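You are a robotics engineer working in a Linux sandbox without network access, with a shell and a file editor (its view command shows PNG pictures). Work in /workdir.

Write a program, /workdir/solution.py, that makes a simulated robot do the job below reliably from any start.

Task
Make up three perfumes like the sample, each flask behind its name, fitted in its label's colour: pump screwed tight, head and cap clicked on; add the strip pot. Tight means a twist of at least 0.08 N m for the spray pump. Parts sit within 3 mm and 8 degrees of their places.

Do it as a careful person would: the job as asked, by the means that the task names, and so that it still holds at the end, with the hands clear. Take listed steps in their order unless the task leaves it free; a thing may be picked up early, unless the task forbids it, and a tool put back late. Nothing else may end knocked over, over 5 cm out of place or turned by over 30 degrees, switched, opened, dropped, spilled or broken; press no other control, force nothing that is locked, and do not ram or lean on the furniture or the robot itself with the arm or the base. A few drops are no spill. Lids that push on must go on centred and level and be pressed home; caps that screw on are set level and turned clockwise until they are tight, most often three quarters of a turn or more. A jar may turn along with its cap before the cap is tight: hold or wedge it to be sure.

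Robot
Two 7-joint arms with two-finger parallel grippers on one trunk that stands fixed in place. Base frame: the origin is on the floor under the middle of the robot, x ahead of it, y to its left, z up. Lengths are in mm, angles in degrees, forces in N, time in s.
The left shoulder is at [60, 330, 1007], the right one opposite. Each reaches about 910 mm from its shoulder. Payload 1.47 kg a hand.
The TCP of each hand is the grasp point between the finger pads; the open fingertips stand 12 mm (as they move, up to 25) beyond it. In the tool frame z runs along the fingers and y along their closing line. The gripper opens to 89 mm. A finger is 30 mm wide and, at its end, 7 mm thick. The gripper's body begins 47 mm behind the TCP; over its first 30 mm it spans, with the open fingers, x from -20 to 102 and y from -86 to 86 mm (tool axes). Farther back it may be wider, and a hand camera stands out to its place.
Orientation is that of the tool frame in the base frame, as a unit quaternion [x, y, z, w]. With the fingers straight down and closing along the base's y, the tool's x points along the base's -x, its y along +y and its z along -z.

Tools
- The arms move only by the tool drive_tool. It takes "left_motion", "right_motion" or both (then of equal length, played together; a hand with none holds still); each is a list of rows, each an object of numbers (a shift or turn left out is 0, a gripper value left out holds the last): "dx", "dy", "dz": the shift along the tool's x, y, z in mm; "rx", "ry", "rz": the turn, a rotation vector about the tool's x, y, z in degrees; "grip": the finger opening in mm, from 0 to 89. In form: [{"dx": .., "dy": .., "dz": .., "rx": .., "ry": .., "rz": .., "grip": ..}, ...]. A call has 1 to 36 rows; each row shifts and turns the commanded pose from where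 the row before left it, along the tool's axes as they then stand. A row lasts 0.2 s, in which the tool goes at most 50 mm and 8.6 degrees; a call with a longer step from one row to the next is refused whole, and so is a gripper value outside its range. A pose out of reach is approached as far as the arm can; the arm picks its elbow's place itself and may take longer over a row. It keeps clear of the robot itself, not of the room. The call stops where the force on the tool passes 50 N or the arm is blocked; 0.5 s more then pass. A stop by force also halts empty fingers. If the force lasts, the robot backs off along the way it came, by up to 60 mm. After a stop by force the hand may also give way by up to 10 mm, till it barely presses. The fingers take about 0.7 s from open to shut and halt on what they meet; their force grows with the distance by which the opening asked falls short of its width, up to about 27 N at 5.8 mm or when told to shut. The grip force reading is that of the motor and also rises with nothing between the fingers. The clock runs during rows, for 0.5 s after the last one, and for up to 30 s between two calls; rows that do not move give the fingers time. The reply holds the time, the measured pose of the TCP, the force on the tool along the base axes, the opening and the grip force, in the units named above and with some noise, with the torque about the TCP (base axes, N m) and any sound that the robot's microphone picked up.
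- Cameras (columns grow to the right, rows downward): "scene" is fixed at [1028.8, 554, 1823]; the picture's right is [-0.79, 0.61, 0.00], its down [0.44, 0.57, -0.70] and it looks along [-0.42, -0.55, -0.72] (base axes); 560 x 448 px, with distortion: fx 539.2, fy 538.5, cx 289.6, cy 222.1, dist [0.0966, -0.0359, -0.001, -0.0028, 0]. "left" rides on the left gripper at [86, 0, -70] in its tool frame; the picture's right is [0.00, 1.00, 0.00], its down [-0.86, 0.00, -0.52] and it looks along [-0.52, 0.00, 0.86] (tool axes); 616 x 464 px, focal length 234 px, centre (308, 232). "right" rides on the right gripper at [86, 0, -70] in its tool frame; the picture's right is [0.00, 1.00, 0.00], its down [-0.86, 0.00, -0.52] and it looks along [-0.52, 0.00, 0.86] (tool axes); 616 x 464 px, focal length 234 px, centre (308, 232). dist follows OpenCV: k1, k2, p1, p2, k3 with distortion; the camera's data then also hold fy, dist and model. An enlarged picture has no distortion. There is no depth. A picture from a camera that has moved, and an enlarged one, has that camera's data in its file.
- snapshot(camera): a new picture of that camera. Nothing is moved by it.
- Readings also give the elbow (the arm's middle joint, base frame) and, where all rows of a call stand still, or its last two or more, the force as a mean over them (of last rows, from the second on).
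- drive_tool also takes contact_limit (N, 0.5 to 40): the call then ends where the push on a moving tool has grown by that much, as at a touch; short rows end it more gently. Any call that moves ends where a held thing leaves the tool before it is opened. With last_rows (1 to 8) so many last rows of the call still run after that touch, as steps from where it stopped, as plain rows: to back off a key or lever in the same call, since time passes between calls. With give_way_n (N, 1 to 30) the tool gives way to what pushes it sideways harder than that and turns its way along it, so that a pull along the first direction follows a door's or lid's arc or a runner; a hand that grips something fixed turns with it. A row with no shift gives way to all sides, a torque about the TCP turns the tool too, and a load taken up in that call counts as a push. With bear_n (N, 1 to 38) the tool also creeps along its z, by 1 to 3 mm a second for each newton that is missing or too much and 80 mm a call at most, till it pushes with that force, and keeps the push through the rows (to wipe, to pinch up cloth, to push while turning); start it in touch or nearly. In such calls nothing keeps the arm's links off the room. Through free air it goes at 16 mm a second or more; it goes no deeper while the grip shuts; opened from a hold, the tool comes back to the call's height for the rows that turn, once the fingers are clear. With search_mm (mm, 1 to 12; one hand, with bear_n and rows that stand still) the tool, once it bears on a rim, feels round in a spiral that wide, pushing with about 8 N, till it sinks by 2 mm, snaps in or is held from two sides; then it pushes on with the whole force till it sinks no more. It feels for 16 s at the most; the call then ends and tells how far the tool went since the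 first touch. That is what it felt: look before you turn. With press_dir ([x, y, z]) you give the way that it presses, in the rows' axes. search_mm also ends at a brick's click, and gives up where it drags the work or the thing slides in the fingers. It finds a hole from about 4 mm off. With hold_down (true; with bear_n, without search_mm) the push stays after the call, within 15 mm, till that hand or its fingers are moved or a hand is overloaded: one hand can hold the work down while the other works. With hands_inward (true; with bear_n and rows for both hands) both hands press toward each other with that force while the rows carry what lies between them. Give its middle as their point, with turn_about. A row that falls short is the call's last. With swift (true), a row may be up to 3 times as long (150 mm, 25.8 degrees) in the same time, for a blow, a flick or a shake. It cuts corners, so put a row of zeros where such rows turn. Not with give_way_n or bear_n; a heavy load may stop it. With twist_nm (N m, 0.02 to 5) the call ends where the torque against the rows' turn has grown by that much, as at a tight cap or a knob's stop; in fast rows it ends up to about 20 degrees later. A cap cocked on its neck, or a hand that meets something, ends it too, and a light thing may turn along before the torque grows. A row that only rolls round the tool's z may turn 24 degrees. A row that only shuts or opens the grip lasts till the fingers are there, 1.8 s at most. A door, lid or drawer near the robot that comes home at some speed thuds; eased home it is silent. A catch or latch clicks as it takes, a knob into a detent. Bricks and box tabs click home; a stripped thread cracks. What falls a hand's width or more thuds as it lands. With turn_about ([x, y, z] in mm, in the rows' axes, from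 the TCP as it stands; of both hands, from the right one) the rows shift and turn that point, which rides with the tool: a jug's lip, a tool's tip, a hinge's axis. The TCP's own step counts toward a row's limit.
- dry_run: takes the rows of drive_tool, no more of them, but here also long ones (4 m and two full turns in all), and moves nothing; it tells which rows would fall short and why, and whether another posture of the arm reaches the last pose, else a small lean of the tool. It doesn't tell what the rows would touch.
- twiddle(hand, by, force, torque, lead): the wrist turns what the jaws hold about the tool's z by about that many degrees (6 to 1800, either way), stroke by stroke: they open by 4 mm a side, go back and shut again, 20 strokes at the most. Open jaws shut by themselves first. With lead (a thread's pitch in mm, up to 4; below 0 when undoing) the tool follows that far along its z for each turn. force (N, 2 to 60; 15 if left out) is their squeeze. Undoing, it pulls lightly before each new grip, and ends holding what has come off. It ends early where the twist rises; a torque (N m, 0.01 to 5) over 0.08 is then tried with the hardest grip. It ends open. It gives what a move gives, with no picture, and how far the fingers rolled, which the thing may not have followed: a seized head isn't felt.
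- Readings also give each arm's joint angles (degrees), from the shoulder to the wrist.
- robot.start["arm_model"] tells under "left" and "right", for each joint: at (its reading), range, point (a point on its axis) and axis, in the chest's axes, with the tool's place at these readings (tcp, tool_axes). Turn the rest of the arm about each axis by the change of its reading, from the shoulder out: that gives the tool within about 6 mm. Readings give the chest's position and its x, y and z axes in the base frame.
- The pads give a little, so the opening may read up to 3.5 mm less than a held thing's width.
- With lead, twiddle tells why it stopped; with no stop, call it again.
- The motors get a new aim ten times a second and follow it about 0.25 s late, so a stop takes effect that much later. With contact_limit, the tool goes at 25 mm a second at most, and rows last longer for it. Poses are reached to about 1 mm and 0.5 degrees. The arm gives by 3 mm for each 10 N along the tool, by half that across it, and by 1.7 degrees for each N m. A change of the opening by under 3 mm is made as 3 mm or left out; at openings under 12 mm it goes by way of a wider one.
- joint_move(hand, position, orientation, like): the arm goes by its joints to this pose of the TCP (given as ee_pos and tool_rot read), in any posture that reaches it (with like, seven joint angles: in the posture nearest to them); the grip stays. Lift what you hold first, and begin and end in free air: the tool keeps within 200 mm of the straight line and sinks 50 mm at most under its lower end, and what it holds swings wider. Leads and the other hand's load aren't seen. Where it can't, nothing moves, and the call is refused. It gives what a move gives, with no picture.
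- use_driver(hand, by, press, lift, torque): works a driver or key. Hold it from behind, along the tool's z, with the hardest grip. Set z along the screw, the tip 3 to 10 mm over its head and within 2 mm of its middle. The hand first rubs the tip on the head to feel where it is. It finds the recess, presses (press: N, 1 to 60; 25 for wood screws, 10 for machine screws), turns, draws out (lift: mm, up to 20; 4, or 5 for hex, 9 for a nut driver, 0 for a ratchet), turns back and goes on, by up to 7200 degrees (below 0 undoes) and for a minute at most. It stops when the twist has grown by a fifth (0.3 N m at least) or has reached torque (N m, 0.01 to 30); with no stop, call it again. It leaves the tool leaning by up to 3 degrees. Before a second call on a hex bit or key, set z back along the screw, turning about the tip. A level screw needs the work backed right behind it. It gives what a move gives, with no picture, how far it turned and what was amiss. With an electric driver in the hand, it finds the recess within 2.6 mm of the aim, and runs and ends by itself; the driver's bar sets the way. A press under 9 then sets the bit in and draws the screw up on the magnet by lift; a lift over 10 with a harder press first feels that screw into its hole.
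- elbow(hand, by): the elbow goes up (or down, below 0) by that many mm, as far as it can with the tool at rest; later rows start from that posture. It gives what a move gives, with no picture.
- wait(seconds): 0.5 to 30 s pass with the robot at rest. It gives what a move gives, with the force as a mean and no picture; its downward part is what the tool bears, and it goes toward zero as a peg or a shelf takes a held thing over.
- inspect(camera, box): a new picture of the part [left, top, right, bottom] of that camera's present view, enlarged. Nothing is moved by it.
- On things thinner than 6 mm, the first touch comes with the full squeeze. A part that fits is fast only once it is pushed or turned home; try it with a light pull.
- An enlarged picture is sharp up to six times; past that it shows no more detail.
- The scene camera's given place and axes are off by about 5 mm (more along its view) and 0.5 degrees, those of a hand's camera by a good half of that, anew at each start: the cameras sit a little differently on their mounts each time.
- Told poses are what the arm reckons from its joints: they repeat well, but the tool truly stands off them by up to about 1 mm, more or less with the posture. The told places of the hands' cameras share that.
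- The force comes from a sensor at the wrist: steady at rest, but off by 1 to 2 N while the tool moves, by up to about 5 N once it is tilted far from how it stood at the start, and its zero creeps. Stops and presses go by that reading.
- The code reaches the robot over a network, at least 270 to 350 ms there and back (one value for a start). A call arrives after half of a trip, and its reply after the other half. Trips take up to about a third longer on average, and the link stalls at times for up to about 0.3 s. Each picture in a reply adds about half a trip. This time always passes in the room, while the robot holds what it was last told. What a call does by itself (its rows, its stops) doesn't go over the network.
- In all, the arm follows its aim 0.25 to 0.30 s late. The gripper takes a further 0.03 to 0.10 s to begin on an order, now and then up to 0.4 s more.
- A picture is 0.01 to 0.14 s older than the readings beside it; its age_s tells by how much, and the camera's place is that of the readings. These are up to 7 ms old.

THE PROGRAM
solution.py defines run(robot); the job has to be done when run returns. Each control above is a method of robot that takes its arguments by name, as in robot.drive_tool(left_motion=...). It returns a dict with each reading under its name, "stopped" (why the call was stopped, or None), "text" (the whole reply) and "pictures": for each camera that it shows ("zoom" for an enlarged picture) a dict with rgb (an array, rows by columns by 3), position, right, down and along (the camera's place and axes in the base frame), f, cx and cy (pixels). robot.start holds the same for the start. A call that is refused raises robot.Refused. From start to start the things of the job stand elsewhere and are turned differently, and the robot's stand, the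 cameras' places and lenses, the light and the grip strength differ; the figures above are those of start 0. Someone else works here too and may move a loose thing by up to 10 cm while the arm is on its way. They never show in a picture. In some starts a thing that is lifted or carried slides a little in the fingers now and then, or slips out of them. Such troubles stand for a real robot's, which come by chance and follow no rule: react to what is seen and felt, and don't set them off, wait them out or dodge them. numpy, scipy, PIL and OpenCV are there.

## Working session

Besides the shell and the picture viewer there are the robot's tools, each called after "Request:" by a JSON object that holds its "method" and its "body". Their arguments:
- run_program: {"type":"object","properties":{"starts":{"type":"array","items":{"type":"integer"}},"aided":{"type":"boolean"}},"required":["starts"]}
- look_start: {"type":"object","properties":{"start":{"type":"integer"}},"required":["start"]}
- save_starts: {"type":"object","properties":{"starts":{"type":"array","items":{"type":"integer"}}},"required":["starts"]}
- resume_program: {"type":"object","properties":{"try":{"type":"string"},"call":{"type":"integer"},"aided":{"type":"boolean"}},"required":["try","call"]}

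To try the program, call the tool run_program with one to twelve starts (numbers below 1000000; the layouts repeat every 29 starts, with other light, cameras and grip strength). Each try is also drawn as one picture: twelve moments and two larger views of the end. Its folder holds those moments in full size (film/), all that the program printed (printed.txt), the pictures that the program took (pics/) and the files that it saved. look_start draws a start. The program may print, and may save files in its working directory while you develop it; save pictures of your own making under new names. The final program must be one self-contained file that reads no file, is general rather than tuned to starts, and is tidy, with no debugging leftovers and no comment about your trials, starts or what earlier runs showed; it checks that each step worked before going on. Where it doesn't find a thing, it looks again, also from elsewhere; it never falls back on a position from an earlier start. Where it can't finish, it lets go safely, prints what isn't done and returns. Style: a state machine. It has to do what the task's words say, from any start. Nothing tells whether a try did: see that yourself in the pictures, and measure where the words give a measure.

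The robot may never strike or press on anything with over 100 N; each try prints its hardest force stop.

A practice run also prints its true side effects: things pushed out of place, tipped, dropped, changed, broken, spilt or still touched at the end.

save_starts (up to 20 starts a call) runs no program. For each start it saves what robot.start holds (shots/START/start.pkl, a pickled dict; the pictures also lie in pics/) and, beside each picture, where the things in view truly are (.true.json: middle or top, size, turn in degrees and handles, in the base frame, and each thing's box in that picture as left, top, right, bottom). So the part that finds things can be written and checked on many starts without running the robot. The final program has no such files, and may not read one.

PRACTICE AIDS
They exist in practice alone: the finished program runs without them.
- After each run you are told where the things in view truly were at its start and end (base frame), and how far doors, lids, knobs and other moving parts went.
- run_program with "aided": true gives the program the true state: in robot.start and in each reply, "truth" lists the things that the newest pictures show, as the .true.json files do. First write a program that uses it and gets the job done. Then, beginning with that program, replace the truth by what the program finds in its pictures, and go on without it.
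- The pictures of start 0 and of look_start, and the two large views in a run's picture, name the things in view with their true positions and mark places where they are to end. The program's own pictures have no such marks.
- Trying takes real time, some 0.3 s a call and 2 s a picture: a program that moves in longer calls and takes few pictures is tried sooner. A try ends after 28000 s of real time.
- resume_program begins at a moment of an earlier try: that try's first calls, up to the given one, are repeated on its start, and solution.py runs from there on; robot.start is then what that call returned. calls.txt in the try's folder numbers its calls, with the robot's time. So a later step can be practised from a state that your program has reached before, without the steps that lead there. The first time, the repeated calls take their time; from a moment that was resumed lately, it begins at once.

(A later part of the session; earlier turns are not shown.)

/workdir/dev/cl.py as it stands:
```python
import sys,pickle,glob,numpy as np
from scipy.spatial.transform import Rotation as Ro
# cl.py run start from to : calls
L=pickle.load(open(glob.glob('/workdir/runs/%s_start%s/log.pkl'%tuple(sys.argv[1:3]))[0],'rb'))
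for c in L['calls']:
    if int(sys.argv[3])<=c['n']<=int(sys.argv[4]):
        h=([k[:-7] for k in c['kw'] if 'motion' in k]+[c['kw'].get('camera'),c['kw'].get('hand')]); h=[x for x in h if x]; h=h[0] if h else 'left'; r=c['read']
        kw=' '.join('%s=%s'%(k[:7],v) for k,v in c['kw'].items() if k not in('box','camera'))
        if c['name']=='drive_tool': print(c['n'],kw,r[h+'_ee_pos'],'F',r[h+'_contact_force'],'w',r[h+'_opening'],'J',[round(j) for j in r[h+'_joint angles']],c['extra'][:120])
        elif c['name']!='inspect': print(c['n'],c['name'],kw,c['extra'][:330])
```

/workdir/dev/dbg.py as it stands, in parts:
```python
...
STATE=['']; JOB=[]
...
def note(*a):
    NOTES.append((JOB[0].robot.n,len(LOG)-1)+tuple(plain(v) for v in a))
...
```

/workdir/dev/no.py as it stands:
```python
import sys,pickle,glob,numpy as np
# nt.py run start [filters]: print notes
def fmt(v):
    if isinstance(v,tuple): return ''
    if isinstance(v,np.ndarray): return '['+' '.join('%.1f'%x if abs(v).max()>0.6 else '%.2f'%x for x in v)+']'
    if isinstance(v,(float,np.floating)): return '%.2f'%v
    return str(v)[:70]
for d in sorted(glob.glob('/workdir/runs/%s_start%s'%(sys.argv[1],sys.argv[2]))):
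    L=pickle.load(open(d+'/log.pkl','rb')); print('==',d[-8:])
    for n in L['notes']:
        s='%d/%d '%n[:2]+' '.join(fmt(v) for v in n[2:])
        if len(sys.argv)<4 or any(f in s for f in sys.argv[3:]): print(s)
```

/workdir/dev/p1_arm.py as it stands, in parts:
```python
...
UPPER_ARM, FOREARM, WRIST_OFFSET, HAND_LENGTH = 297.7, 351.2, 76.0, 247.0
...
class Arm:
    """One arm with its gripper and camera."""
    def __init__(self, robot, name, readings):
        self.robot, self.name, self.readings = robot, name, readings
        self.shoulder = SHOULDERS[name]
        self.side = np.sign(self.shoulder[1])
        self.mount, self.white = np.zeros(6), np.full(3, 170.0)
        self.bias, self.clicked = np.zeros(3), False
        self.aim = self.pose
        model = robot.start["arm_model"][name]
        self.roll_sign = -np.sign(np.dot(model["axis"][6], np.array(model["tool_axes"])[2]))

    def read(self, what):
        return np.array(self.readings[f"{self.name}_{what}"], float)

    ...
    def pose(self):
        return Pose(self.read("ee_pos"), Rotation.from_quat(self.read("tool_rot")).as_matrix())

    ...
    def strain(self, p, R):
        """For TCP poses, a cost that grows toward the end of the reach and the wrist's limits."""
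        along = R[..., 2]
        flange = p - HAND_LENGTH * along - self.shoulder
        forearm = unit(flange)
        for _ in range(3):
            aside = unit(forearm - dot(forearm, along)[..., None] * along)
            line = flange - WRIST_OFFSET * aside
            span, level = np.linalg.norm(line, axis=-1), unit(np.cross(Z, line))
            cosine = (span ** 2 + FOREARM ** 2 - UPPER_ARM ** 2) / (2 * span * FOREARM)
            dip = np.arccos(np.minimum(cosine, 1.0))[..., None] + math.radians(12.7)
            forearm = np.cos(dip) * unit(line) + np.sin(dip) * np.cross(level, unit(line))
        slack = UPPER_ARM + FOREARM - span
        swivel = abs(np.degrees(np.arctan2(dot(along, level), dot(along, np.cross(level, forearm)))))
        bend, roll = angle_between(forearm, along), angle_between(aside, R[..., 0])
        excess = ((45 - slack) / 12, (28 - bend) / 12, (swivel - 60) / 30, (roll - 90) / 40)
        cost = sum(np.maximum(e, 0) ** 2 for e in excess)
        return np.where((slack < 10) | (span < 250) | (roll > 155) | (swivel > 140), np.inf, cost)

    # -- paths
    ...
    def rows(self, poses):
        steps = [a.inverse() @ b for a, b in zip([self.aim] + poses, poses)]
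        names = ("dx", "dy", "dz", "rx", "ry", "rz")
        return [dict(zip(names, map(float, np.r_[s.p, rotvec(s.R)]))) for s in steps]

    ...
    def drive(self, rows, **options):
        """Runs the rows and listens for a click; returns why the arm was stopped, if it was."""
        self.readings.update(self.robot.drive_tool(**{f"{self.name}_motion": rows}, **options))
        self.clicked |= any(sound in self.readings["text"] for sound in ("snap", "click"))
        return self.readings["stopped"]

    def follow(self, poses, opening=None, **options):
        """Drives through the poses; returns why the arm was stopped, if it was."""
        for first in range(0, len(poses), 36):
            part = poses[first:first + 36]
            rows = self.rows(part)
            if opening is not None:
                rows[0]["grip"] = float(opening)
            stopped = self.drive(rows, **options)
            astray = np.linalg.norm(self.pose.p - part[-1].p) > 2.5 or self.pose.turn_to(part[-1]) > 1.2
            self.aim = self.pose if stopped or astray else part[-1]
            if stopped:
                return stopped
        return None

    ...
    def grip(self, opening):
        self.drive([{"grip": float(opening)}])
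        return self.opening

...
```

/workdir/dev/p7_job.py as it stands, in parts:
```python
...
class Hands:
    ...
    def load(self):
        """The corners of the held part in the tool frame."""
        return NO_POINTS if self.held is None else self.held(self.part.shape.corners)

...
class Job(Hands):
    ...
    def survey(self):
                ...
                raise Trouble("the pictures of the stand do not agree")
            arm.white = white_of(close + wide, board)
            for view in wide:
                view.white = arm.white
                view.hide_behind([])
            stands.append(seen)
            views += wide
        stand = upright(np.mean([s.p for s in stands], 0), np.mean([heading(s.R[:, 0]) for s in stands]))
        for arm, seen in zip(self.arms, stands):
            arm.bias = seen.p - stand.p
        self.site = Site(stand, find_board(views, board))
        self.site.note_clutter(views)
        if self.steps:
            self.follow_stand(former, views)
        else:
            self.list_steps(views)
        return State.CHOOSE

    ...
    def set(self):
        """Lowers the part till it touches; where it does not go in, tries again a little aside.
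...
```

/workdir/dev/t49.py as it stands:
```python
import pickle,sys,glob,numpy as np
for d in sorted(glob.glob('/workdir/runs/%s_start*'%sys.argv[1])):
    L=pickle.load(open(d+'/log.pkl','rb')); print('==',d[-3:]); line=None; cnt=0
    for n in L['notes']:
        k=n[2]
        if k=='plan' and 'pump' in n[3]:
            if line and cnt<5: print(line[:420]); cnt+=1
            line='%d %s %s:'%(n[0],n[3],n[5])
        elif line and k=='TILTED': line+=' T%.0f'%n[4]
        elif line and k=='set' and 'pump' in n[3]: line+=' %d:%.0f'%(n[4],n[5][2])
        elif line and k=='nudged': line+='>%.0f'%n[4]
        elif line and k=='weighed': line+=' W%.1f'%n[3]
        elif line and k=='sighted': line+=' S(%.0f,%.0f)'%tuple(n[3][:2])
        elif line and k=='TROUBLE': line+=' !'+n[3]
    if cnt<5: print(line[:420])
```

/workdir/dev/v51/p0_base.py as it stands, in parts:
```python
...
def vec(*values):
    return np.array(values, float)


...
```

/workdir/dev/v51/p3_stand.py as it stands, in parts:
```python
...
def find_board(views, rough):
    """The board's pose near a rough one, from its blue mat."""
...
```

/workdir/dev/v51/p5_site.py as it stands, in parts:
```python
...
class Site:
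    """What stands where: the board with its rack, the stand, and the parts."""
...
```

View /workdir/v/m.png

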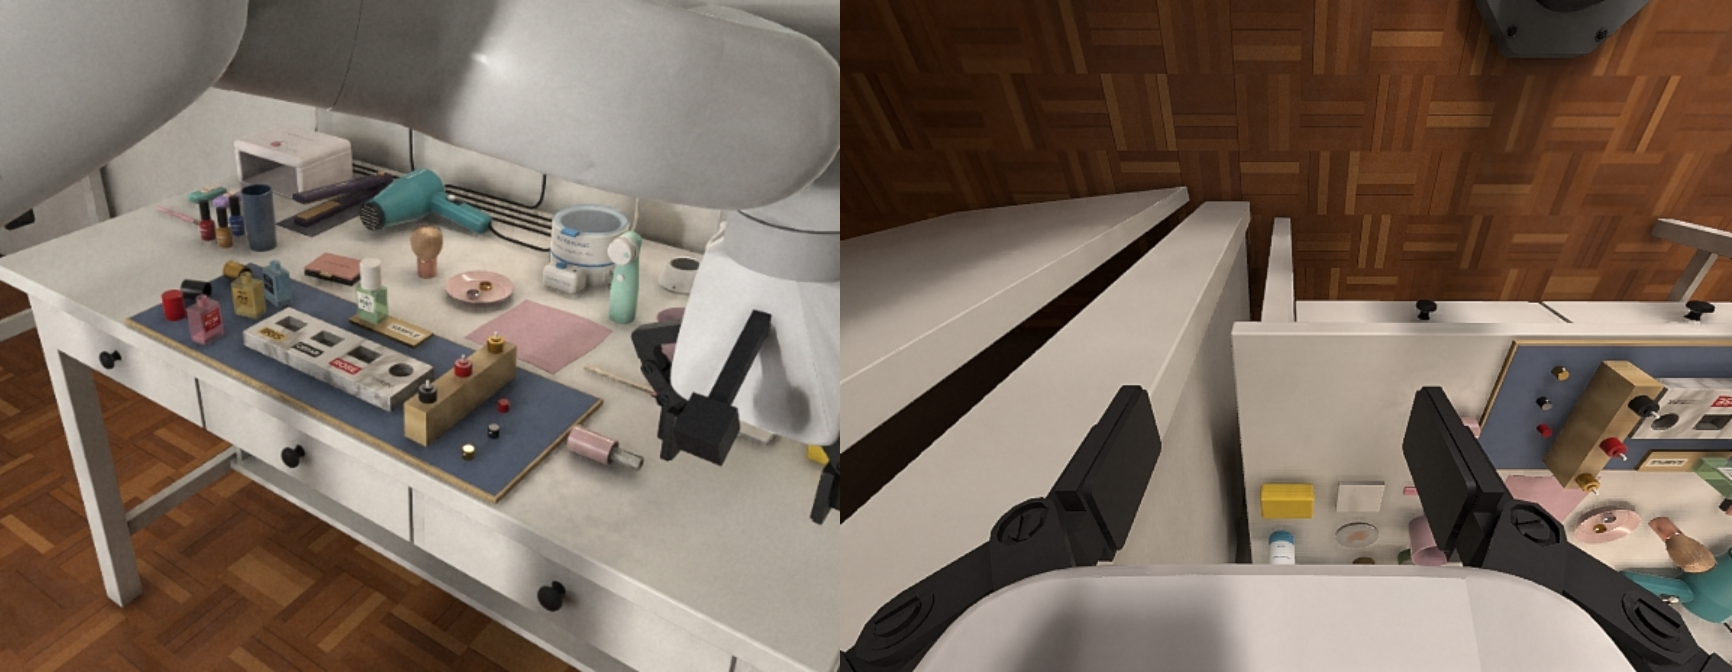

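```bash
cd /workdir/dev; python3 - <<'E'
import json,numpy as np,glob,pickle
np.set_printoptions(precision=0,suppress=True)
c=json.load(open('/workdir/runs/054_start283/pics/000_right.json')); print({k:c[k] for k in c if k!='rgb'})
P=np.array(c['position']); A=np.array([c['right'],c['down'],c['along']]).T
def hit(u,v,z):
    u=(u-840)/1.448; v=v/1.448; d=A@[(u-c['cx'])/c['f'],(v-c['cy'])/c['f'],1]; return P+d*(z-P[2])/d[2]-[715,-50,0]
print('table corner',hit(1233,323,760),'table right edge far',hit(1253,560,760),'board corner',hit(1513,341,768))
print('cupboard foot',hit(1249,202,0),hit(1201,202,0),'door',hit(1187,187,0))
E
ls /workdir/shots | head -40 | tr '\n' ' '; sed -n 1,12p p3_stand.py; sed -n 112,234p p6_plan.py
```

```text
{'position': [384.0, -644.5, 1101.8], 'right': [-0.0016, 1.0, -0.0009], 'down': [0.8559, 0.0018, 0.5171], 'along': [0.5171, 0.0001, -0.8559], 'f': 233.8, 'cx': 308.0, 'cy': 232.0, 'age_s': 0.018}
table corner [-142. -656.  760.] table right edge far [ 390. -658.  760.] board corner [-123. -331.  768.]
cupboard foot [-145. -709.    0.] [-145. -856.    0.] door [-188. -893.    0.]
0 1 10 1000 1001 1002 1003 1004 1005 1006 1007 1008 1009 1010 1011 1012 1013 1014 1015 1016 1017 1018 1019 1020 1021 1022 1023 1024 1025 1026 1027 1028 1029 1030 1031 1032 1033 1034 1035 1036 
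# ---------------------------------------------------------------- the stand

TABLE_Z, BOARD_Z, STAND_Z, RACK_Z = 760.0, 768.0, 790.0, 815.0
STAND, STAND_SIZE = vec(-23, 0, STAND_Z - BOARD_Z), (86.2, 260.2)
POCKETS = [vec(12, y, 0) for y in (92, 26, -40)]
POCKET_SIZE, POCKET_DEPTH = (27.0, 39.2), 14.0
PLATE_X, PLATE_SIZE = -24.0, (17.6, 43.8)
POT_POCKET, POT_POCKET_RADIUS = vec(12, -102, 0), 15.6
BOARD_SIZE, MAT_SIZE, MAT_COLOUR = (235.0, 640.0), (227.0, 632.0), vec(0.41, 0.4625, 0.57)
RACK, RACK_SIZE = vec(0, -190, RACK_Z - BOARD_Z), (184.2, 32.2)
RACK_HOLES = np.outer((-68, 0, 68), X)
    if not part.shape.round:
        spins = (0, 180)
    elif abs(pose.R[2, 2]) > 0.7:
        spins = range(0, 360, 15)
    else:
        level = math.degrees(math.atan2(-pose.R[2, 1], -pose.R[2, 0]))
        spins = [level + side + roll for side in (0, 180) for roll in (0, -12, 12, -24, 24)]
    return [pose @ upright(np.zeros(3), spin) for spin in spins]


def access(room, arm, part, pose, ways, lean_cost=0.4):
    """For each set of grasps, the cost of each at this pose and the equivalent pose that gives it."""
    poses, result = equivalents(part, pose), []
    turns = np.array([p.R for p in poses])
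    for grasps in ways:
        Rs = turns @ grasps.R
        lean, slant = angle_between(Rs[..., 2], -Z), abs(Rs[:, 2, 1])
        places = pose.p + grasps.places @ turns.transpose(0, 2, 1)
        strain = np.max([arm.strain(places.mean(1) + Z * lift, Rs) for lift in (0, 80)], 0)
        base = strain + lean_cost * (lean / 30) ** 2 + 10 * slant
        base += sum((Rs * miss).sum((1, 2)) > 2.7 for miss in part.misses)
        base[(lean > 91) | (slant > 0.45)] = np.inf
        costs = np.full(places.shape[:2], np.inf)
        for k in np.argsort(base):
            if base[k] < min(20, costs.min() + 2):
                costs[k] = base[k] + room.risk(places[k], Rs[k], grasps.width + 2 * FINGER_PLAY)
        result.append((costs.min(0), [poses[k] for k in costs.argmin(0)]))
    return result


def combine(arm, ways, picks, puts, final):
    """The best plan for each set of grasps that serves at both ends."""
    plans = []
    for grasps, (pick_costs, starts), (put_costs, goals) in zip(ways, picks, puts):
        costs = grasps.costs + pick_costs + put_costs
        k = costs.argmin()
        if np.isfinite(costs[k]):
            grasp = Pose(grasps.places[k], grasps.R)
            plans.append(Plan(costs[k], arm, grasp, grasps.width, starts[k], goals[k], final))
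    return plans


def resting_places(room, part, near, count=3):
    """Poses in which the part can be put down for a while, with room for the hand around it."""
    site, half = room.site, part.shape.half
    flat = (room.heights < BOARD_Z + 1) & (site.clutter <= TABLE_Z)
    flat &= cv2.morphologyEx(site.ground, cv2.MORPH_GRADIENT, np.ones((3, 3))) == 0
    space = cv2.distanceTransform(flat.astype(np.uint8), cv2.DIST_L2, 3)
    spots = plan_points(site.board, np.arange(-65, 90, 10.0), np.arange(-420, 421, 10.0)).reshape(-1, 3)
    low, high = part.shape.corners[:, 2].min(), part.shape.corners[:, 2].max()
    clear = site.height(space, spots) - math.hypot((high - low) / 2, half[0])
    merit = np.where(clear > 3, np.minimum(clear, 35), -np.inf) - 0.04 * np.linalg.norm(spots - near, axis=1)
    merit -= 0.06 * spots[:, 0] + 12 * (site.height(site.ground, spots) < BOARD_Z - 1)
    poses = []
    for _ in range(count):
        if np.isfinite(merit.max()):
            spot = vec(*spots[merit.argmax(), :2], site.height(site.ground, spots[merit.argmax()]))
            merit[np.linalg.norm(spots - spot, axis=1) < 110] = -np.inf
            for axes, lift, period in site.stances(part):
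                if axes[2, 2] < 0.7:
                    lying = [Pose(spot + Z * lift, rot(Z * yaw) @ axes) for yaw in range(0, 360, 30)]
                    poses += [pose.shifted(-pose.R[:, 2] * (high + low) / 2) for pose in lying]
                elif part.kind != "pump":
                    poses += [upright(spot + Z * lift, yaw) for yaw in range(0, period, 45)]
    # The rack's holes take a pump; on its top, a level hand has room to lay down a head.
    if part.kind == "pump":
        poses += [site.board @ upright(RACK + hole + Z * half[2]) for hole in RACK_HOLES]
    if part.kind == "head":
        poses += [site.board @ Pose(RACK + vec(x, 0, half[0]), rot(Z * yaw) @ LYING)
                  for x in (-82, -34) for yaw in range(0, 360, 30)]
    return [pose for pose in poses if site.height(room.wide, pose.p) < pose.p[2]]


def plan_moves(room, arms, part, target):
    """Plans that bring the part to the target, at once or by way of a resting place; best first."""
    ways = grasps_of(part.kind)
    lean_cost = {"head": 1.5, "cap": 0.8}.get(part.kind, 0.4)
    picks = {arm: access(room, arm, part, part.pose, ways) for arm in arms}
    puts = {arm: access(room, arm, part, target, ways, lean_cost) for arm in arms}
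    plans = [plan for arm in arms for plan in combine(arm, ways, picks[arm], puts[arm], True)]
    if min([plan.cost for plan in plans], default=np.inf) > 11:
        for rest in resting_places(room, part, (part.pose.p + target.p) / 2):
            there = {arm: access(room, arm, part, rest, ways) for arm in arms}
            onward = [plan.cost for arm in arms for plan in combine(arm, ways, there[arm], puts[arm], True)]
            first = [plan for arm in arms for plan in combine(arm, ways, picks[arm], there[arm], False)]
            if onward and first:
                plans.append(min(first, key=lambda plan: plan.cost))
                plans[-1].cost += min(onward) + 1
    return sorted(plans, key=lambda plan: plan.cost)


def plan_aside(room, arms, part, away_from):
    """Plans that move the part to a resting place away from a point; best first."""
    ways, plans = grasps_of(part.kind, 0.1) + (tube_grasps() if part.kind == "pump" else []), []
    if part.kind == "head":
        # A head is about as tall as it is wide, so it can be taken from any side, however it lies.
        part = replace(part, pose=upright(part.pose.p))
    picks = {arm: access(room, arm, part, part.pose, ways) for arm in arms}
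    on_end = part.standing and part.kind != "pump"
    for rest in resting_places(room, part, part.pose.p, 4):
        if np.linalg.norm(rest.p - away_from) > 90 and (rest.R[2, 2] > 0.7 or not on_end):
            rest = rest @ END_FOR_END if on_end and part.pose.R[2, 2] < 0 else rest
            for arm in arms:
                plans += combine(arm, ways, picks[arm], access(room, arm, part, rest, ways), False)
    return sorted(plans, key=lambda plan: plan.cost)


def plan_rest(room, arm, part, held, width):
    """Poses of the hand that put down the part that it holds; best first."""
    grasp = held.inverse()
    ways = [Grasps(grasp.R, width, grasp.p[None], np.zeros(1))]
    options = [access(room, arm, part, rest, ways)[0] for rest in resting_places(room, part, arm.pose.p, 4)]
    return best_first([(costs[0], poses[0] @ grasp) for costs, poses in options])


def around(room, arm, point, hand, opening):
    """A pose of the hand turned clockwise about the vertical through a point, by steps of 15, with costs."""
    poses = [upright(point, -spin) @ hand for spin in range(0, 360, 15)]
    costs = [max(arm.strain(p.p, p.R), arm.strain(p.p + 40 * Z, p.R)) + room.risk(p.p[None], p.R, opening)[0]
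             for p in poses]
    return poses, np.array(costs)
```

```bash
cd /workdir/dev; python3 - <<'E'
import cv2,numpy as np,glob
ims=[]
for s in (271,274,275,279,280,282):
    for cam in ('right','left'):
        im=cv2.imread('/workdir/runs/047_start%d/pics/000_%s.png'%(s,cam)); cv2.putText(im,'%d %s'%(s,cam),(8,30),0,1,(0,255,255),2); ims.append(cv2.resize(im,None,fx=.7,fy=.7))
cv2.imwrite('/workdir/v/m.png',np.vstack([np.hstack(ims[i:i+4]) for i in (0,4,8)]))
E
```

```text
(no output)
```

View /workdir/v/m.png

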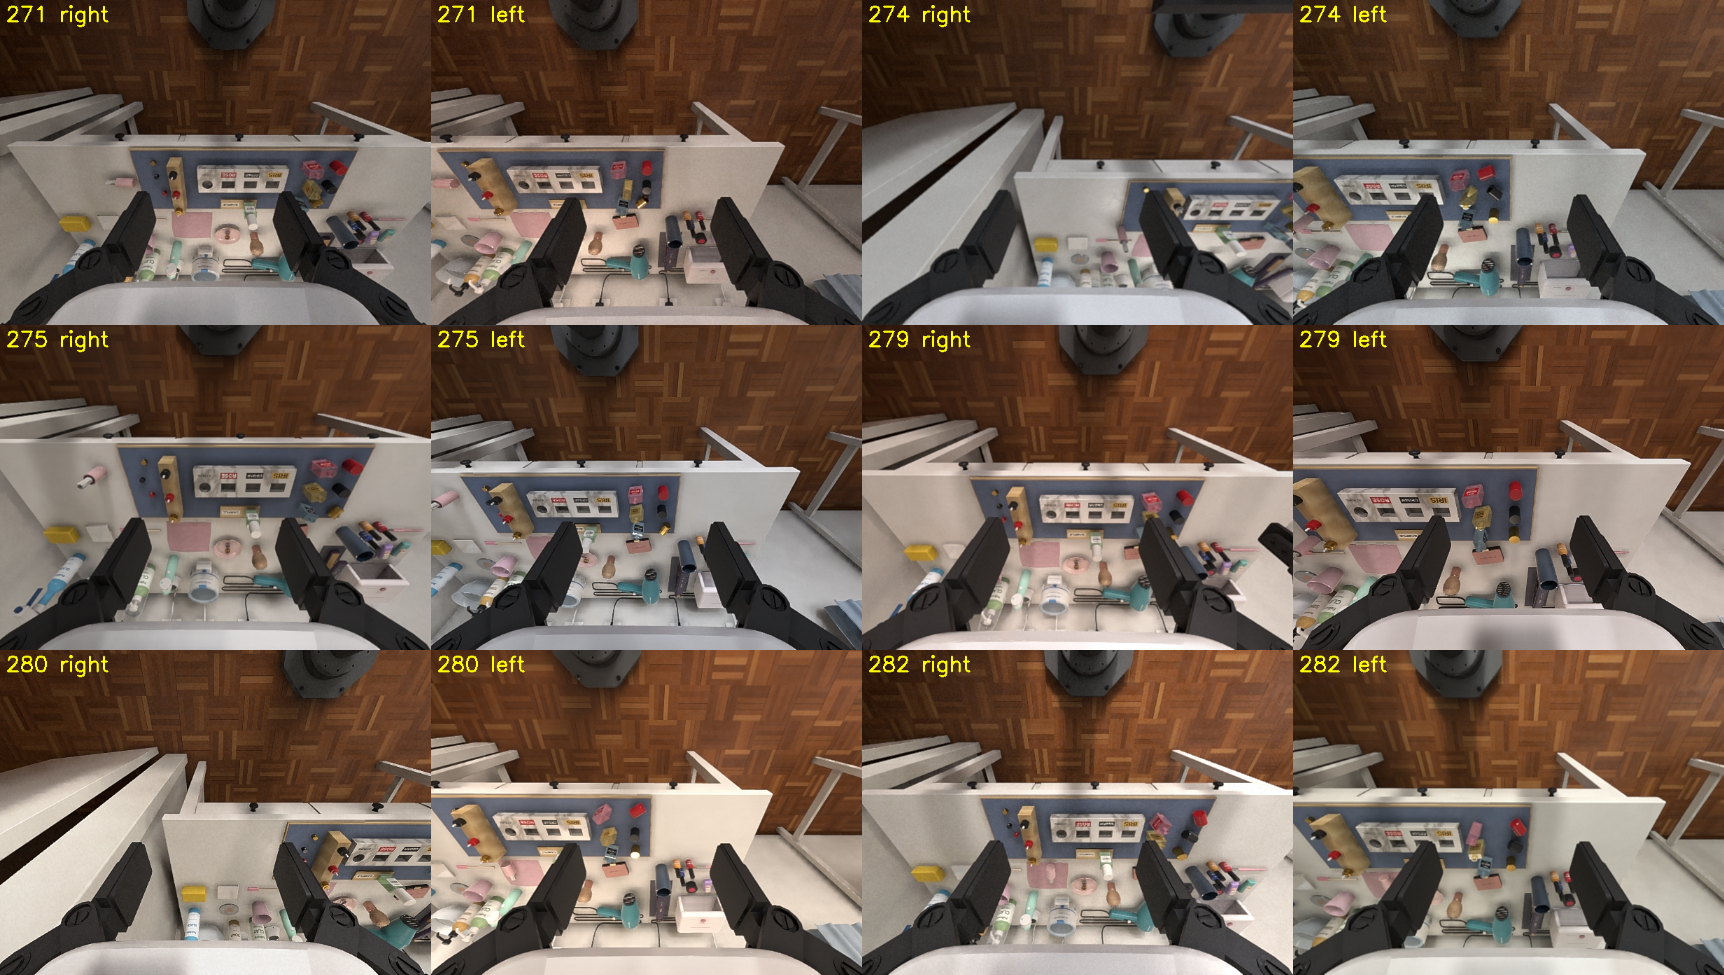

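```bash
cd /workdir/dev; python3 cl.py 043 206 573 584 | cut -c1-170; python3 no.py 043 206 'plan gold pump' | tail -3; python3 - <<'E'
import pickle,glob,numpy as np
from scipy.spatial.transform import Rotation
np.set_printoptions(precision=0,suppress=True,linewidth=200)
L=pickle.load(open('/workdir/runs/043_start206/log.pkl','rb')); print(L['site']['board'][1])
for c in L['calls'][576:583]:
    r=c['read']; p=np.array(r['right_ee_pos']); R=Rotation.from_quat(r['right_tool_rot']).as_matrix(); print(c['n'],p,p-247*R[:,2],r['right_elbow'])
Z=[]
for f in sorted(glob.glob('/workdir/runs/0[345]*/log.pkl')):
    L=pickle.load(open(f,'rb'))
    for c in L['calls']:
        for h in('left','right'):
            if c['name']=='drive_tool' and h+'_motion' in c['kw']:
                r=c['read']; p=np.array(r[h+'_ee_pos']); R=Rotation.from_quat(r[h+'_tool_rot']).as_matrix(); w=p-247*R[:,2]
                Z.append((w[2],f[-22:-8],c['n'],c['state'],w-L['site']['board'][1],r[h+'_elbow'][2]))
Z.sort(key=lambda z:z[0]); seen=set()
for z in Z[:400]:
    if (z[1],z[3].split()[-1]) not in seen and len(seen)<14: seen.add((z[1],z[3].split()[-1])); print(round(z[0]),*z[1:])
E
python3 t49.py 054 | grep -v REST | cut -c1-150 | head -20; python3 no.py 054 '28[456]' pressed | cut -c1-60 | tr '\n' ';'
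```

```text
573 right_m=12 [585.0, -0.8, 866.8] F [0.1, -0.3, 1.1] w 87.9 J [38, 23, -2, 113, -66, 28, 99] 
575 dry_run right_m=9 every row is in reach
576 dry_run right_m=5 every row is in reach
577 right_m=13 [806.5, -15.6, 886.8] F [-0.6, -0.1, 0.4] w 28.7 J [-20, 78, 64, 73, -44, 12, -14] 
579 right_m=22 contact=5.0 [811.2, -17.5, 805.4] F [-0.3, 0.2, 1.0] w 28.7 J [-16, 87, 62, 68, -44, 7, -21] the right forearm leant on something, up to 28 N
581 right_m=1 [812.8, -18.3, 807.6] F [-0.8, 0.1, 0.4] w 0.0 J [-17, 88, 64, 68, -44, 7, -22] the right forearm leant on something, up to 32 N | hardest press of base, tr
582 right_m=1 [812.7, -17.8, 806.5] F [-0.6, 0.1, 0.6] w 8.1 J [-16, 88, 63, 68, -44, 6, -21] the right forearm leant on something, up to 32 N | hardest press of base, tr
583 right_m=6 [809.3, -14.4, 872.5] F [-0.8, 0.0, 0.5] w 8.1 J [-19, 80, 64, 72, -45, 11, -14] the right forearm leant on something, up to 24 N | hardest press of base, t
584 right_m=2 [813.1, -18.1, 887.9] F [-0.7, 0.0, 0.5] w 8.1 J [-19, 79, 65, 72, -44, 11, -15] hardest press of base, trunk or arm so far: 32 N
== start206
306/73 plan gold pump 0 r5.0 20/38>20/-39 w21
577/121 plan gold pump 0 r25.5 59/25>59/-59 w21 REST
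[665.  -0. 768.]
577 [806. -16. 887.] [ 677. -185. 1013.] [350.0, -382.9, 1048.0]
578 [806. -16. 887.] [ 677. -185. 1013.] [350.0, -382.9, 1048.0]
579 [811. -18. 805.] [ 678. -186.  928.] [355.1, -368.9, 995.8]
580 [811. -18. 805.] [ 678. -186.  928.] [355.1, -368.9, 995.8]
581 [813. -18. 808.] [ 680. -188.  928.] [355.1, -370.0, 994.1]
582 [813. -18. 806.] [ 679. -186.  928.] [355.0, -369.2, 996.1]
583 [809. -14. 872.] [ 679. -183.  997.] [351.8, -378.9, 1037.0]
832 s/042_start270 1982 set gold pump [-265.  151.   64.] 1184.0
834 ns/035_start40 532 set red head [-216.   42.   66.] 1030.1
890 s/042_start265 797 set black cap [-197. -160.  122.] 1098.2
891 s/043_start200 440 release gold pump [-196.  280.  123.] 954.8
891 s/054_start296 321 set black pump [-240. -108.  123.] 1161.0
891 ns/035_start33 373 release red pump [-239. -175.  123.] 1104.0
892 s/042_start262 422 set red cap [-238. -172.  124.] 1096.9
892 s/054_start294 308 set red pump [-241. -171.  124.] 1116.1
892 ns/035_start35 320 set black pump [-239. -106.  124.] 1159.2
892 s/039_start245 2306 release gold pump [-240.  -37.  124.] 1115.9
892 s/044_start209 443 set red pump [-238. -172.  124.] 1114.9
892 ns/035_start36 412 set gold pump [ 58. 349. 124.] 1080.1
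892 s/045_start236 298 set red pump [-241. -175.  124.] 1115.9
892 s/044_start206 477 set gold pump [ 59. 347. 124.] 1071.0
== 283
132 gold pump r5.0 20/31>20/-16 w21: 20:3>2 20:-0
220 black pump r5.0 20/-57>20/-28 w21: 20:4>0 20:0 20:-0 20:0
308 red pump r4.3 9/-74>10/-5 w21: 10:4>1 10:-0 10:0 10:0 10:-0 10:0 !PICK !CARRY !CARRY !LOOK !LOOK !LOOK !LOOK !LOOK !LOOK !LOOK !LOOK !LOOK !LOOK !
== 284
143 black pump r3.4 0/77>0/-25 w21: 0:4>0 0:-0 0:0 0:0
211 red pump r3.4 0/84>0/-19 w21: 0:0 0:0 0:0 0:-0 0:0 0:-0
292 gold pump r7.0 9/-92>80/-99 w21: 80:47 S(55,0) 74:-0 !CARRY
== 285
130 gold pump r5.0 20/4>20/-39 w21: 20:0 20:0
194 black pump r4.2 9/7>9/31 w21: 10:4>-0 10:-0 10:-0 10:-0
268 red pump r3.6 0/-71>0/18 w21: 0:-0 0:-0 0:-0 0:0 0:0 0:0
== 286
127 gold pump r5.0 20/-26>20/-39 w21: 20:0 20:0
191 black pump r4.3 9/39>9/14 w21: 10:3>-1 10:-1 10:-0 10:-1
264 red pump r3.7 0/75>0/-71 w21: 0:5>4>-0 0:-0 0:0 0:-0 0:0 0:0
== 287
123 gold pump r3.5 0/-7>0/-4 w21: 0:0 0:0
208 red pump r3.4 0/77>0/-23 w21: 0:0 0:0 0:-0 0:0 0:0 0:0
290 black pump l8.4 9/-92>80/86 w21: 80:4>3>1 80:-0 80:-0 80:-0
== start284;376/51 pressed gold head True -4.10;401/54 pressed black head True -5.33;423/57 pressed red head True -5.34;495/73 pressed red cap True -11.39;526/79 pressed black cap True -12.03;549/83 pressed gold cap False -10.99;== start285;354/42 pressed gold head True -5.72;378/45 pressed black head True -6.12;401/48 pressed red head True -5.11;436/53 pressed red cap True -12.64;464/57 pressed black cap False -10.56;512/63 pressed gold cap False 1.28;522/63 pressed gold cap False -10.22;== start286;355/42 pressed gold head True -5.16;378/45 pressed black head True -5.16;401/48 pressed red head True -5.04;430/51 pressed red cap False -11.11;475/55 pressed black cap False -11.14;514/59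 pressed gold cap False -11.00;
```

```bash
cd /workdir/dev; cat > t65.py <<'E'
import pickle,glob,numpy as np
from scipy.spatial.transform import Rotation
np.set_printoptions(precision=0,suppress=True,linewidth=200)
S=pickle.load(open('/workdir/shots/0/start.pkl','rb')); M=S['arm_model']
def joints(h,q):
    m=M[h]; P=np.array(m['point'],float); A=np.array(m['axis'],float); d=np.radians(np.array(q)-m['at'])
    for i in range(7):
        R=Rotation.from_rotvec(A[i]*d[i]).as_matrix(); P[i+1:]=(P[i+1:]-P[i])@R.T+P[i]; A[i+1:]=A[i+1:]@R.T
    return P+[0,0,1007]
Z=[]
for f in sorted(glob.glob('/workdir/runs/0[345]*/log.pkl')):
    L=pickle.load(open(f,'rb')); best={}
    for c in L['calls']:
        for h in('left','right'):
            if c['name']=='drive_tool' and h+'_motion' in c['kw']:
                r=c['read']; p=np.array(r[h+'_ee_pos']); R=Rotation.from_quat(r[h+'_tool_rot']).as_matrix(); w=p-247*R[:,2]
                if w[2]<990:
                    J=joints(h,r[h+'_joint angles'])[5]; b=L['site']['board'][1]
                    if J[0]-b[0]>-190:
                        k=' '.join(c['state'].split()[1:]); v=(round(J[2]),f[-20:-8],c['n'],c['state'],'flange',round(w[2]),'J6',round(r[h+'_joint angles'][5]),str((J-b)[:2]))
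                        best[k]=min(best.get(k,v),v)
    Z+=best.values()
for z in sorted(Z)[:26]: print(*z)
E
python3 t65.py
```

```text
872 043_start206 582 recover gold pump flange 928 J6 6 [ -38. -183.]
898 043_start209 505 set gold pump flange 896 J6 61 [-16. 368.]
915 /035_start32 543 set gold pump flange 898 J6 72 [-16. 366.]
918 039_start245 1235 set black pump flange 905 J6 29 [-85. 287.]
933 044_start206 477 set gold pump flange 892 J6 83 [ -4. 357.]
936 /035_start36 412 set gold pump flange 892 J6 83 [ -3. 358.]
939 044_start205 268 pick blue glass flask flange 959 J6 30 [-136.  -43.]
940 039_start260 1776 pick strip pot flange 965 J6 28 [ -64. -252.]
941 044_start206 900 recover strip pot flange 987 J6 42 [-69. 334.]
943 043_start206 779 set black cap flange 909 J6 74 [ -7. 291.]
944 033_start220 670 set gold cap flange 938 J6 64 [-21. 351.]
945 044_start267 336 recover blue glass flask flange 983 J6 42 [-105.  236.]
949 /035_start32 217 pick blue glass flask flange 916 J6 61 [-74. 473.]
949 043_start202 383 set gold pump flange 897 J6 91 [  6. 351.]
954 033_start225 901 pick black cap flange 954 J6 26 [-170.  451.]
955 /035_start34 167 set blue glass flask flange 921 J6 104 [ 41. 205.]
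957 /035_start36 758 pick red cap flange 959 J6 38 [-101.   46.]
957 036_start252 521 pick strip pot flange 964 J6 39 [ -67. -237.]
958 /035_start42 918 pick strip pot flange 948 J6 46 [-141.  224.]
958 054_start283 588 pick black cap flange 915 J6 78 [-116.  174.]
958 054_start284 513 pick black cap flange 923 J6 67 [ -1. 489.]
960 042_start268 290 pick pink glass flask flange 958 J6 28 [-124.  308.]
961 042_start268 812 look gold cap flange 980 J6 30 [-118.  115.]
962 /035_start41 964 pick gold cap flange 958 J6 24 [-101.  401.]
964 034_start225 480 pick black cap flange 956 J6 28 [-166.  445.]
968 /035_start40 682 pick red head flange 923 J6 95 [-142.   40.]
```

```bash
cd /workdir/dev; mkdir -p v52; cp p[0-9]*.py v52/; python3 - <<'E'
s=open('p1_arm.py').read()
s=s.replace('''        self.bias, self.clicked = np.zeros(3), False
''','''        self.bias, self.clicked = np.zeros(3), False
        self.wall_y, self.bumps = -np.inf, []
''')
s=s.replace('''        return np.where((slack < 10) | (span < 250) | (roll > 155) | (swivel > 140), np.inf, cost)
''','''        beyond = (slack < 10) | (span < 250) | (roll > 155) | (swivel > 140)
        return np.where(beyond | self.barred(p, self.shoulder + flange, bend), np.inf, cost)

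    def barred(self, p, wrist, bend):
        """Whether the arm would come near the wall, lie flat over the table, or touch where it has touched before."""
        barred = (np.minimum(p[..., 1] - 40, wrist[..., 1]) < self.wall_y + 95) | (bend < 20) & (wrist[..., 2] < 960)
        for bump in self.bumps:
            barred |= np.linalg.norm(wrist - bump, axis=-1) < 60
        return barred
''')
s=s.replace('''            stopped = self.drive(rows, **options)
            astray''','''            stopped = self.drive(rows, **options)
            if any(words in self.readings["text"] for words in ("leant on", "was blocked", "passed its limit")):
                self.bumps += [pose(-HAND_LENGTH * Z) for pose in (self.pose, poses[-1])]
                stopped = stopped or "the arm touched something"
            astray''')
open('p1_arm.py','w').write(s)
s=open('p3_stand.py').read()
s=s.replace('''RACK_HOLES = np.outer((-68, 0, 68), X)
''','''RACK_HOLES = np.outer((-68, 0, 68), X)
WALL = vec(0, -700, 0)
''')
open('p3_stand.py','w').write(s)
s=open('p7_job.py').read()
s=s.replace('''        for arm, seen in zip(self.arms, stands):
            arm.bias = seen.p - stand.p
        self.site = Site(stand, find_board(views, board))
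''','''        self.site = Site(stand, find_board(views, board))
        for arm, seen in zip(self.arms, stands):
            arm.bias, arm.wall_y = seen.p - stand.p, self.site.board(WALL)[1]
''')
open('p7_job.py','w').write(s)
E
sed -n 1,16p p3_stand.py; cat drop2.py; cat > t66.py <<'E'
import pickle,glob,sys,numpy as np
sys.path.insert(0,'/workdir'); import solution as S
from scipy.spatial.transform import Rotation
class Rb: start=pickle.load(open('/workdir/shots/0/start.pkl','rb'))
A={h:S.Arm(Rb,h,dict(Rb.start)) for h in('left','right')}
hit=[]
f0=S.Arm.barred
def spy(self,p,w,b): r=f0(self,p,w,b); hit.append((bool(r),w,b)); return r
S.Arm.barred=spy
for f in sorted(glob.glob('/workdir/runs/0[345]*/log.pkl')):
    L=pickle.load(open(f,'rb')); seen=set(); b=L['site']['board'][1]
    for c in L['calls']:
        for h in A:
            if c['name']=='drive_tool' and h+'_motion' in c['kw']:
                r=c['read']; A[h].wall_y=b[1]-700; R=Rotation.from_quat(r[h+'_tool_rot']).as_matrix()
                if R[2,2]<-0.97 and r[h+'_ee_pos'][1]>b[1]-500: continue
                A[h].strain(np.array(r[h+'_ee_pos']),R)
                k=c['state'].split()[-1]
                if hit[-1][0] and k not in seen: seen.add(k); print(f[-20:-8],c['n'],c['state'],(hit[-1][1]-b*[1,1,0]).round(),round(float(hit[-1][2])),round(r[h+'_joint angles'][5]))
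E
./build.sh dbg.py; python3 t66.py
```

```text
# ---------------------------------------------------------------- the stand

TABLE_Z, BOARD_Z, STAND_Z, RACK_Z = 760.0, 768.0, 790.0, 815.0
STAND, STAND_SIZE = vec(-23, 0, STAND_Z - BOARD_Z), (86.2, 260.2)
POCKETS = [vec(12, y, 0) for y in (92, 26, -40)]
POCKET_SIZE, POCKET_DEPTH = (27.0, 39.2), 14.0
PLATE_X, PLATE_SIZE = -24.0, (17.6, 43.8)
POT_POCKET, POT_POCKET_RADIUS = vec(12, -102, 0), 15.6
BOARD_SIZE, MAT_SIZE, MAT_COLOUR = (235.0, 640.0), (227.0, 632.0), vec(0.41, 0.4625, 0.57)
RACK, RACK_SIZE = vec(0, -190, RACK_Z - BOARD_Z), (184.2, 32.2)
RACK_HOLES = np.outer((-68, 0, 68), X)
WALL = vec(0, -700, 0)
PLINTH, PLINTH_SIZE = vec(87.5, 0, 6), (44.0, 120.0)



def inject(job):
    import random
    globals()['MAX_TRIES']=6
    globals()['print']=lambda *a,**k: __import__('builtins').print(*a) if str(a[0]).startswith(('not done','done','calls')) or 'Traceback' in str(a[0]) or 'File' in str(a[0]) else note('PRINT',str(a[0]))
    rng=random.Random(int(abs(job.readings['left_ee_pos'][0]*10+job.readings['right_ee_pos'][1]*1000))); seen=set()
    for arm in job.arms:
        def follow(poses,opening=None,arm=arm,f=arm.follow,**kw):
            if STATE[0].startswith('carry') and job.held is not None and len(poses)>3 and job.part not in seen:
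                seen.add(job.part)
                if rng.random()<0.45:
                    n=rng.randrange(2,min(len(poses),33)); rows=arm.rows(poses[:n+2]); rows[n-1]['grip']=min(arm.opening+12,88.)
                    arm.drive(rows); arm.grip(0); arm.aim=arm.pose
                    note('INJECTED',job.part.name,n,len(poses),(poses[n-1]@job.held).p.round()); return 'injected'
            return f(poses,opening,**kw)
        arm.follow=follow
054_start283 781 look strip pot [-159. -656. 1090.] 69 57
```

```bash
cd /workdir/dev; sed -e 's/if hit\[-1\]\[0\] and k/if hit[-1][1][2]<965 and hit[-1][2]<50 and k/' t66.py > t67.py; python3 t67.py
```

```text
034_start244 461 pick red cap [-270.  246.  956.] 42 47
/035_start36 801 pick strip pot [   2. -186.  964.] 45 30
/035_start41 964 pick gold cap [-38. 442. 958.] 47 24
/035_start42 918 pick strip pot [-66. 215. 948.] 39 46
/035_start43 640 pick strip pot [-292. -302.  951.] 36 28
039_start245 1334 set blue glass flask [-246.   29.  944.] 38 13
042_start263 451 pick red cap [-277.  289.  957.] 46 64
043_start202 665 pick strip pot [ -30. -262.  964.] 38 33
043_start204 126 pick pink glass flask [-293.  106.  957.] 27 38
043_start205 903 pick red cap [-278.  287.  955.] 45 26
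043_start206 579 pick gold pump [  13. -186.  928.] 28 7
043_start206 808 pick strip pot [-101. -193.  965.] 47 43
044_start203 325 set pink glass flask [-242.  -39.  952.] 42 23
044_start205 131 set pink glass flask [-239.  -39.  961.] 36 40
044_start205 712 pick red cap [-276.  287.  959.] 45 56
```

```bash
cd /workdir/dev; sed -i 's/(bend < 20) & (wrist\[..., 2\] < 960)/(bend < 35) \& (wrist[..., 2] < 945)/' p1_arm.py; grep -n "bend < 35" p1_arm.py; cat > potdrop.py <<'E'
def inject(job):
    # only the pot; it is dropped early in its first two carries
    import random
    rng=random.Random(int(abs(job.readings['left_ee_pos'][0]*10+job.readings['right_ee_pos'][1]*1000))); left=[2]
    g=job.list_steps
    def list_steps(views):
        g(views); job.steps=job.steps[-1:]
    job.list_steps=list_steps
    for arm in job.arms:
        def follow(poses,opening=None,arm=arm,f=arm.follow,**kw):
            if STATE[0].startswith('carry') and job.held is not None and len(poses)>3 and left[0]:
                left[0]-=1
                n=rng.randrange(2,min(len(poses),7)); rows=arm.rows(poses[:n+2]); rows[n-1]['grip']=min(arm.opening+12,88.)
                arm.drive(rows); arm.grip(0); arm.aim=arm.pose
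                note('INJECTED',job.part.name,n,len(poses),(poses[n-1]@job.held).p.round()); return 'injected'
            return f(poses,opening,**kw)
        arm.follow=follow
E
./build.sh dbg.py potdrop.py
```

```text
113:        barred = (np.minimum(p[..., 1] - 40, wrist[..., 1]) < self.wall_y + 95) | (bend < 35) & (wrist[..., 2] < 945)
```

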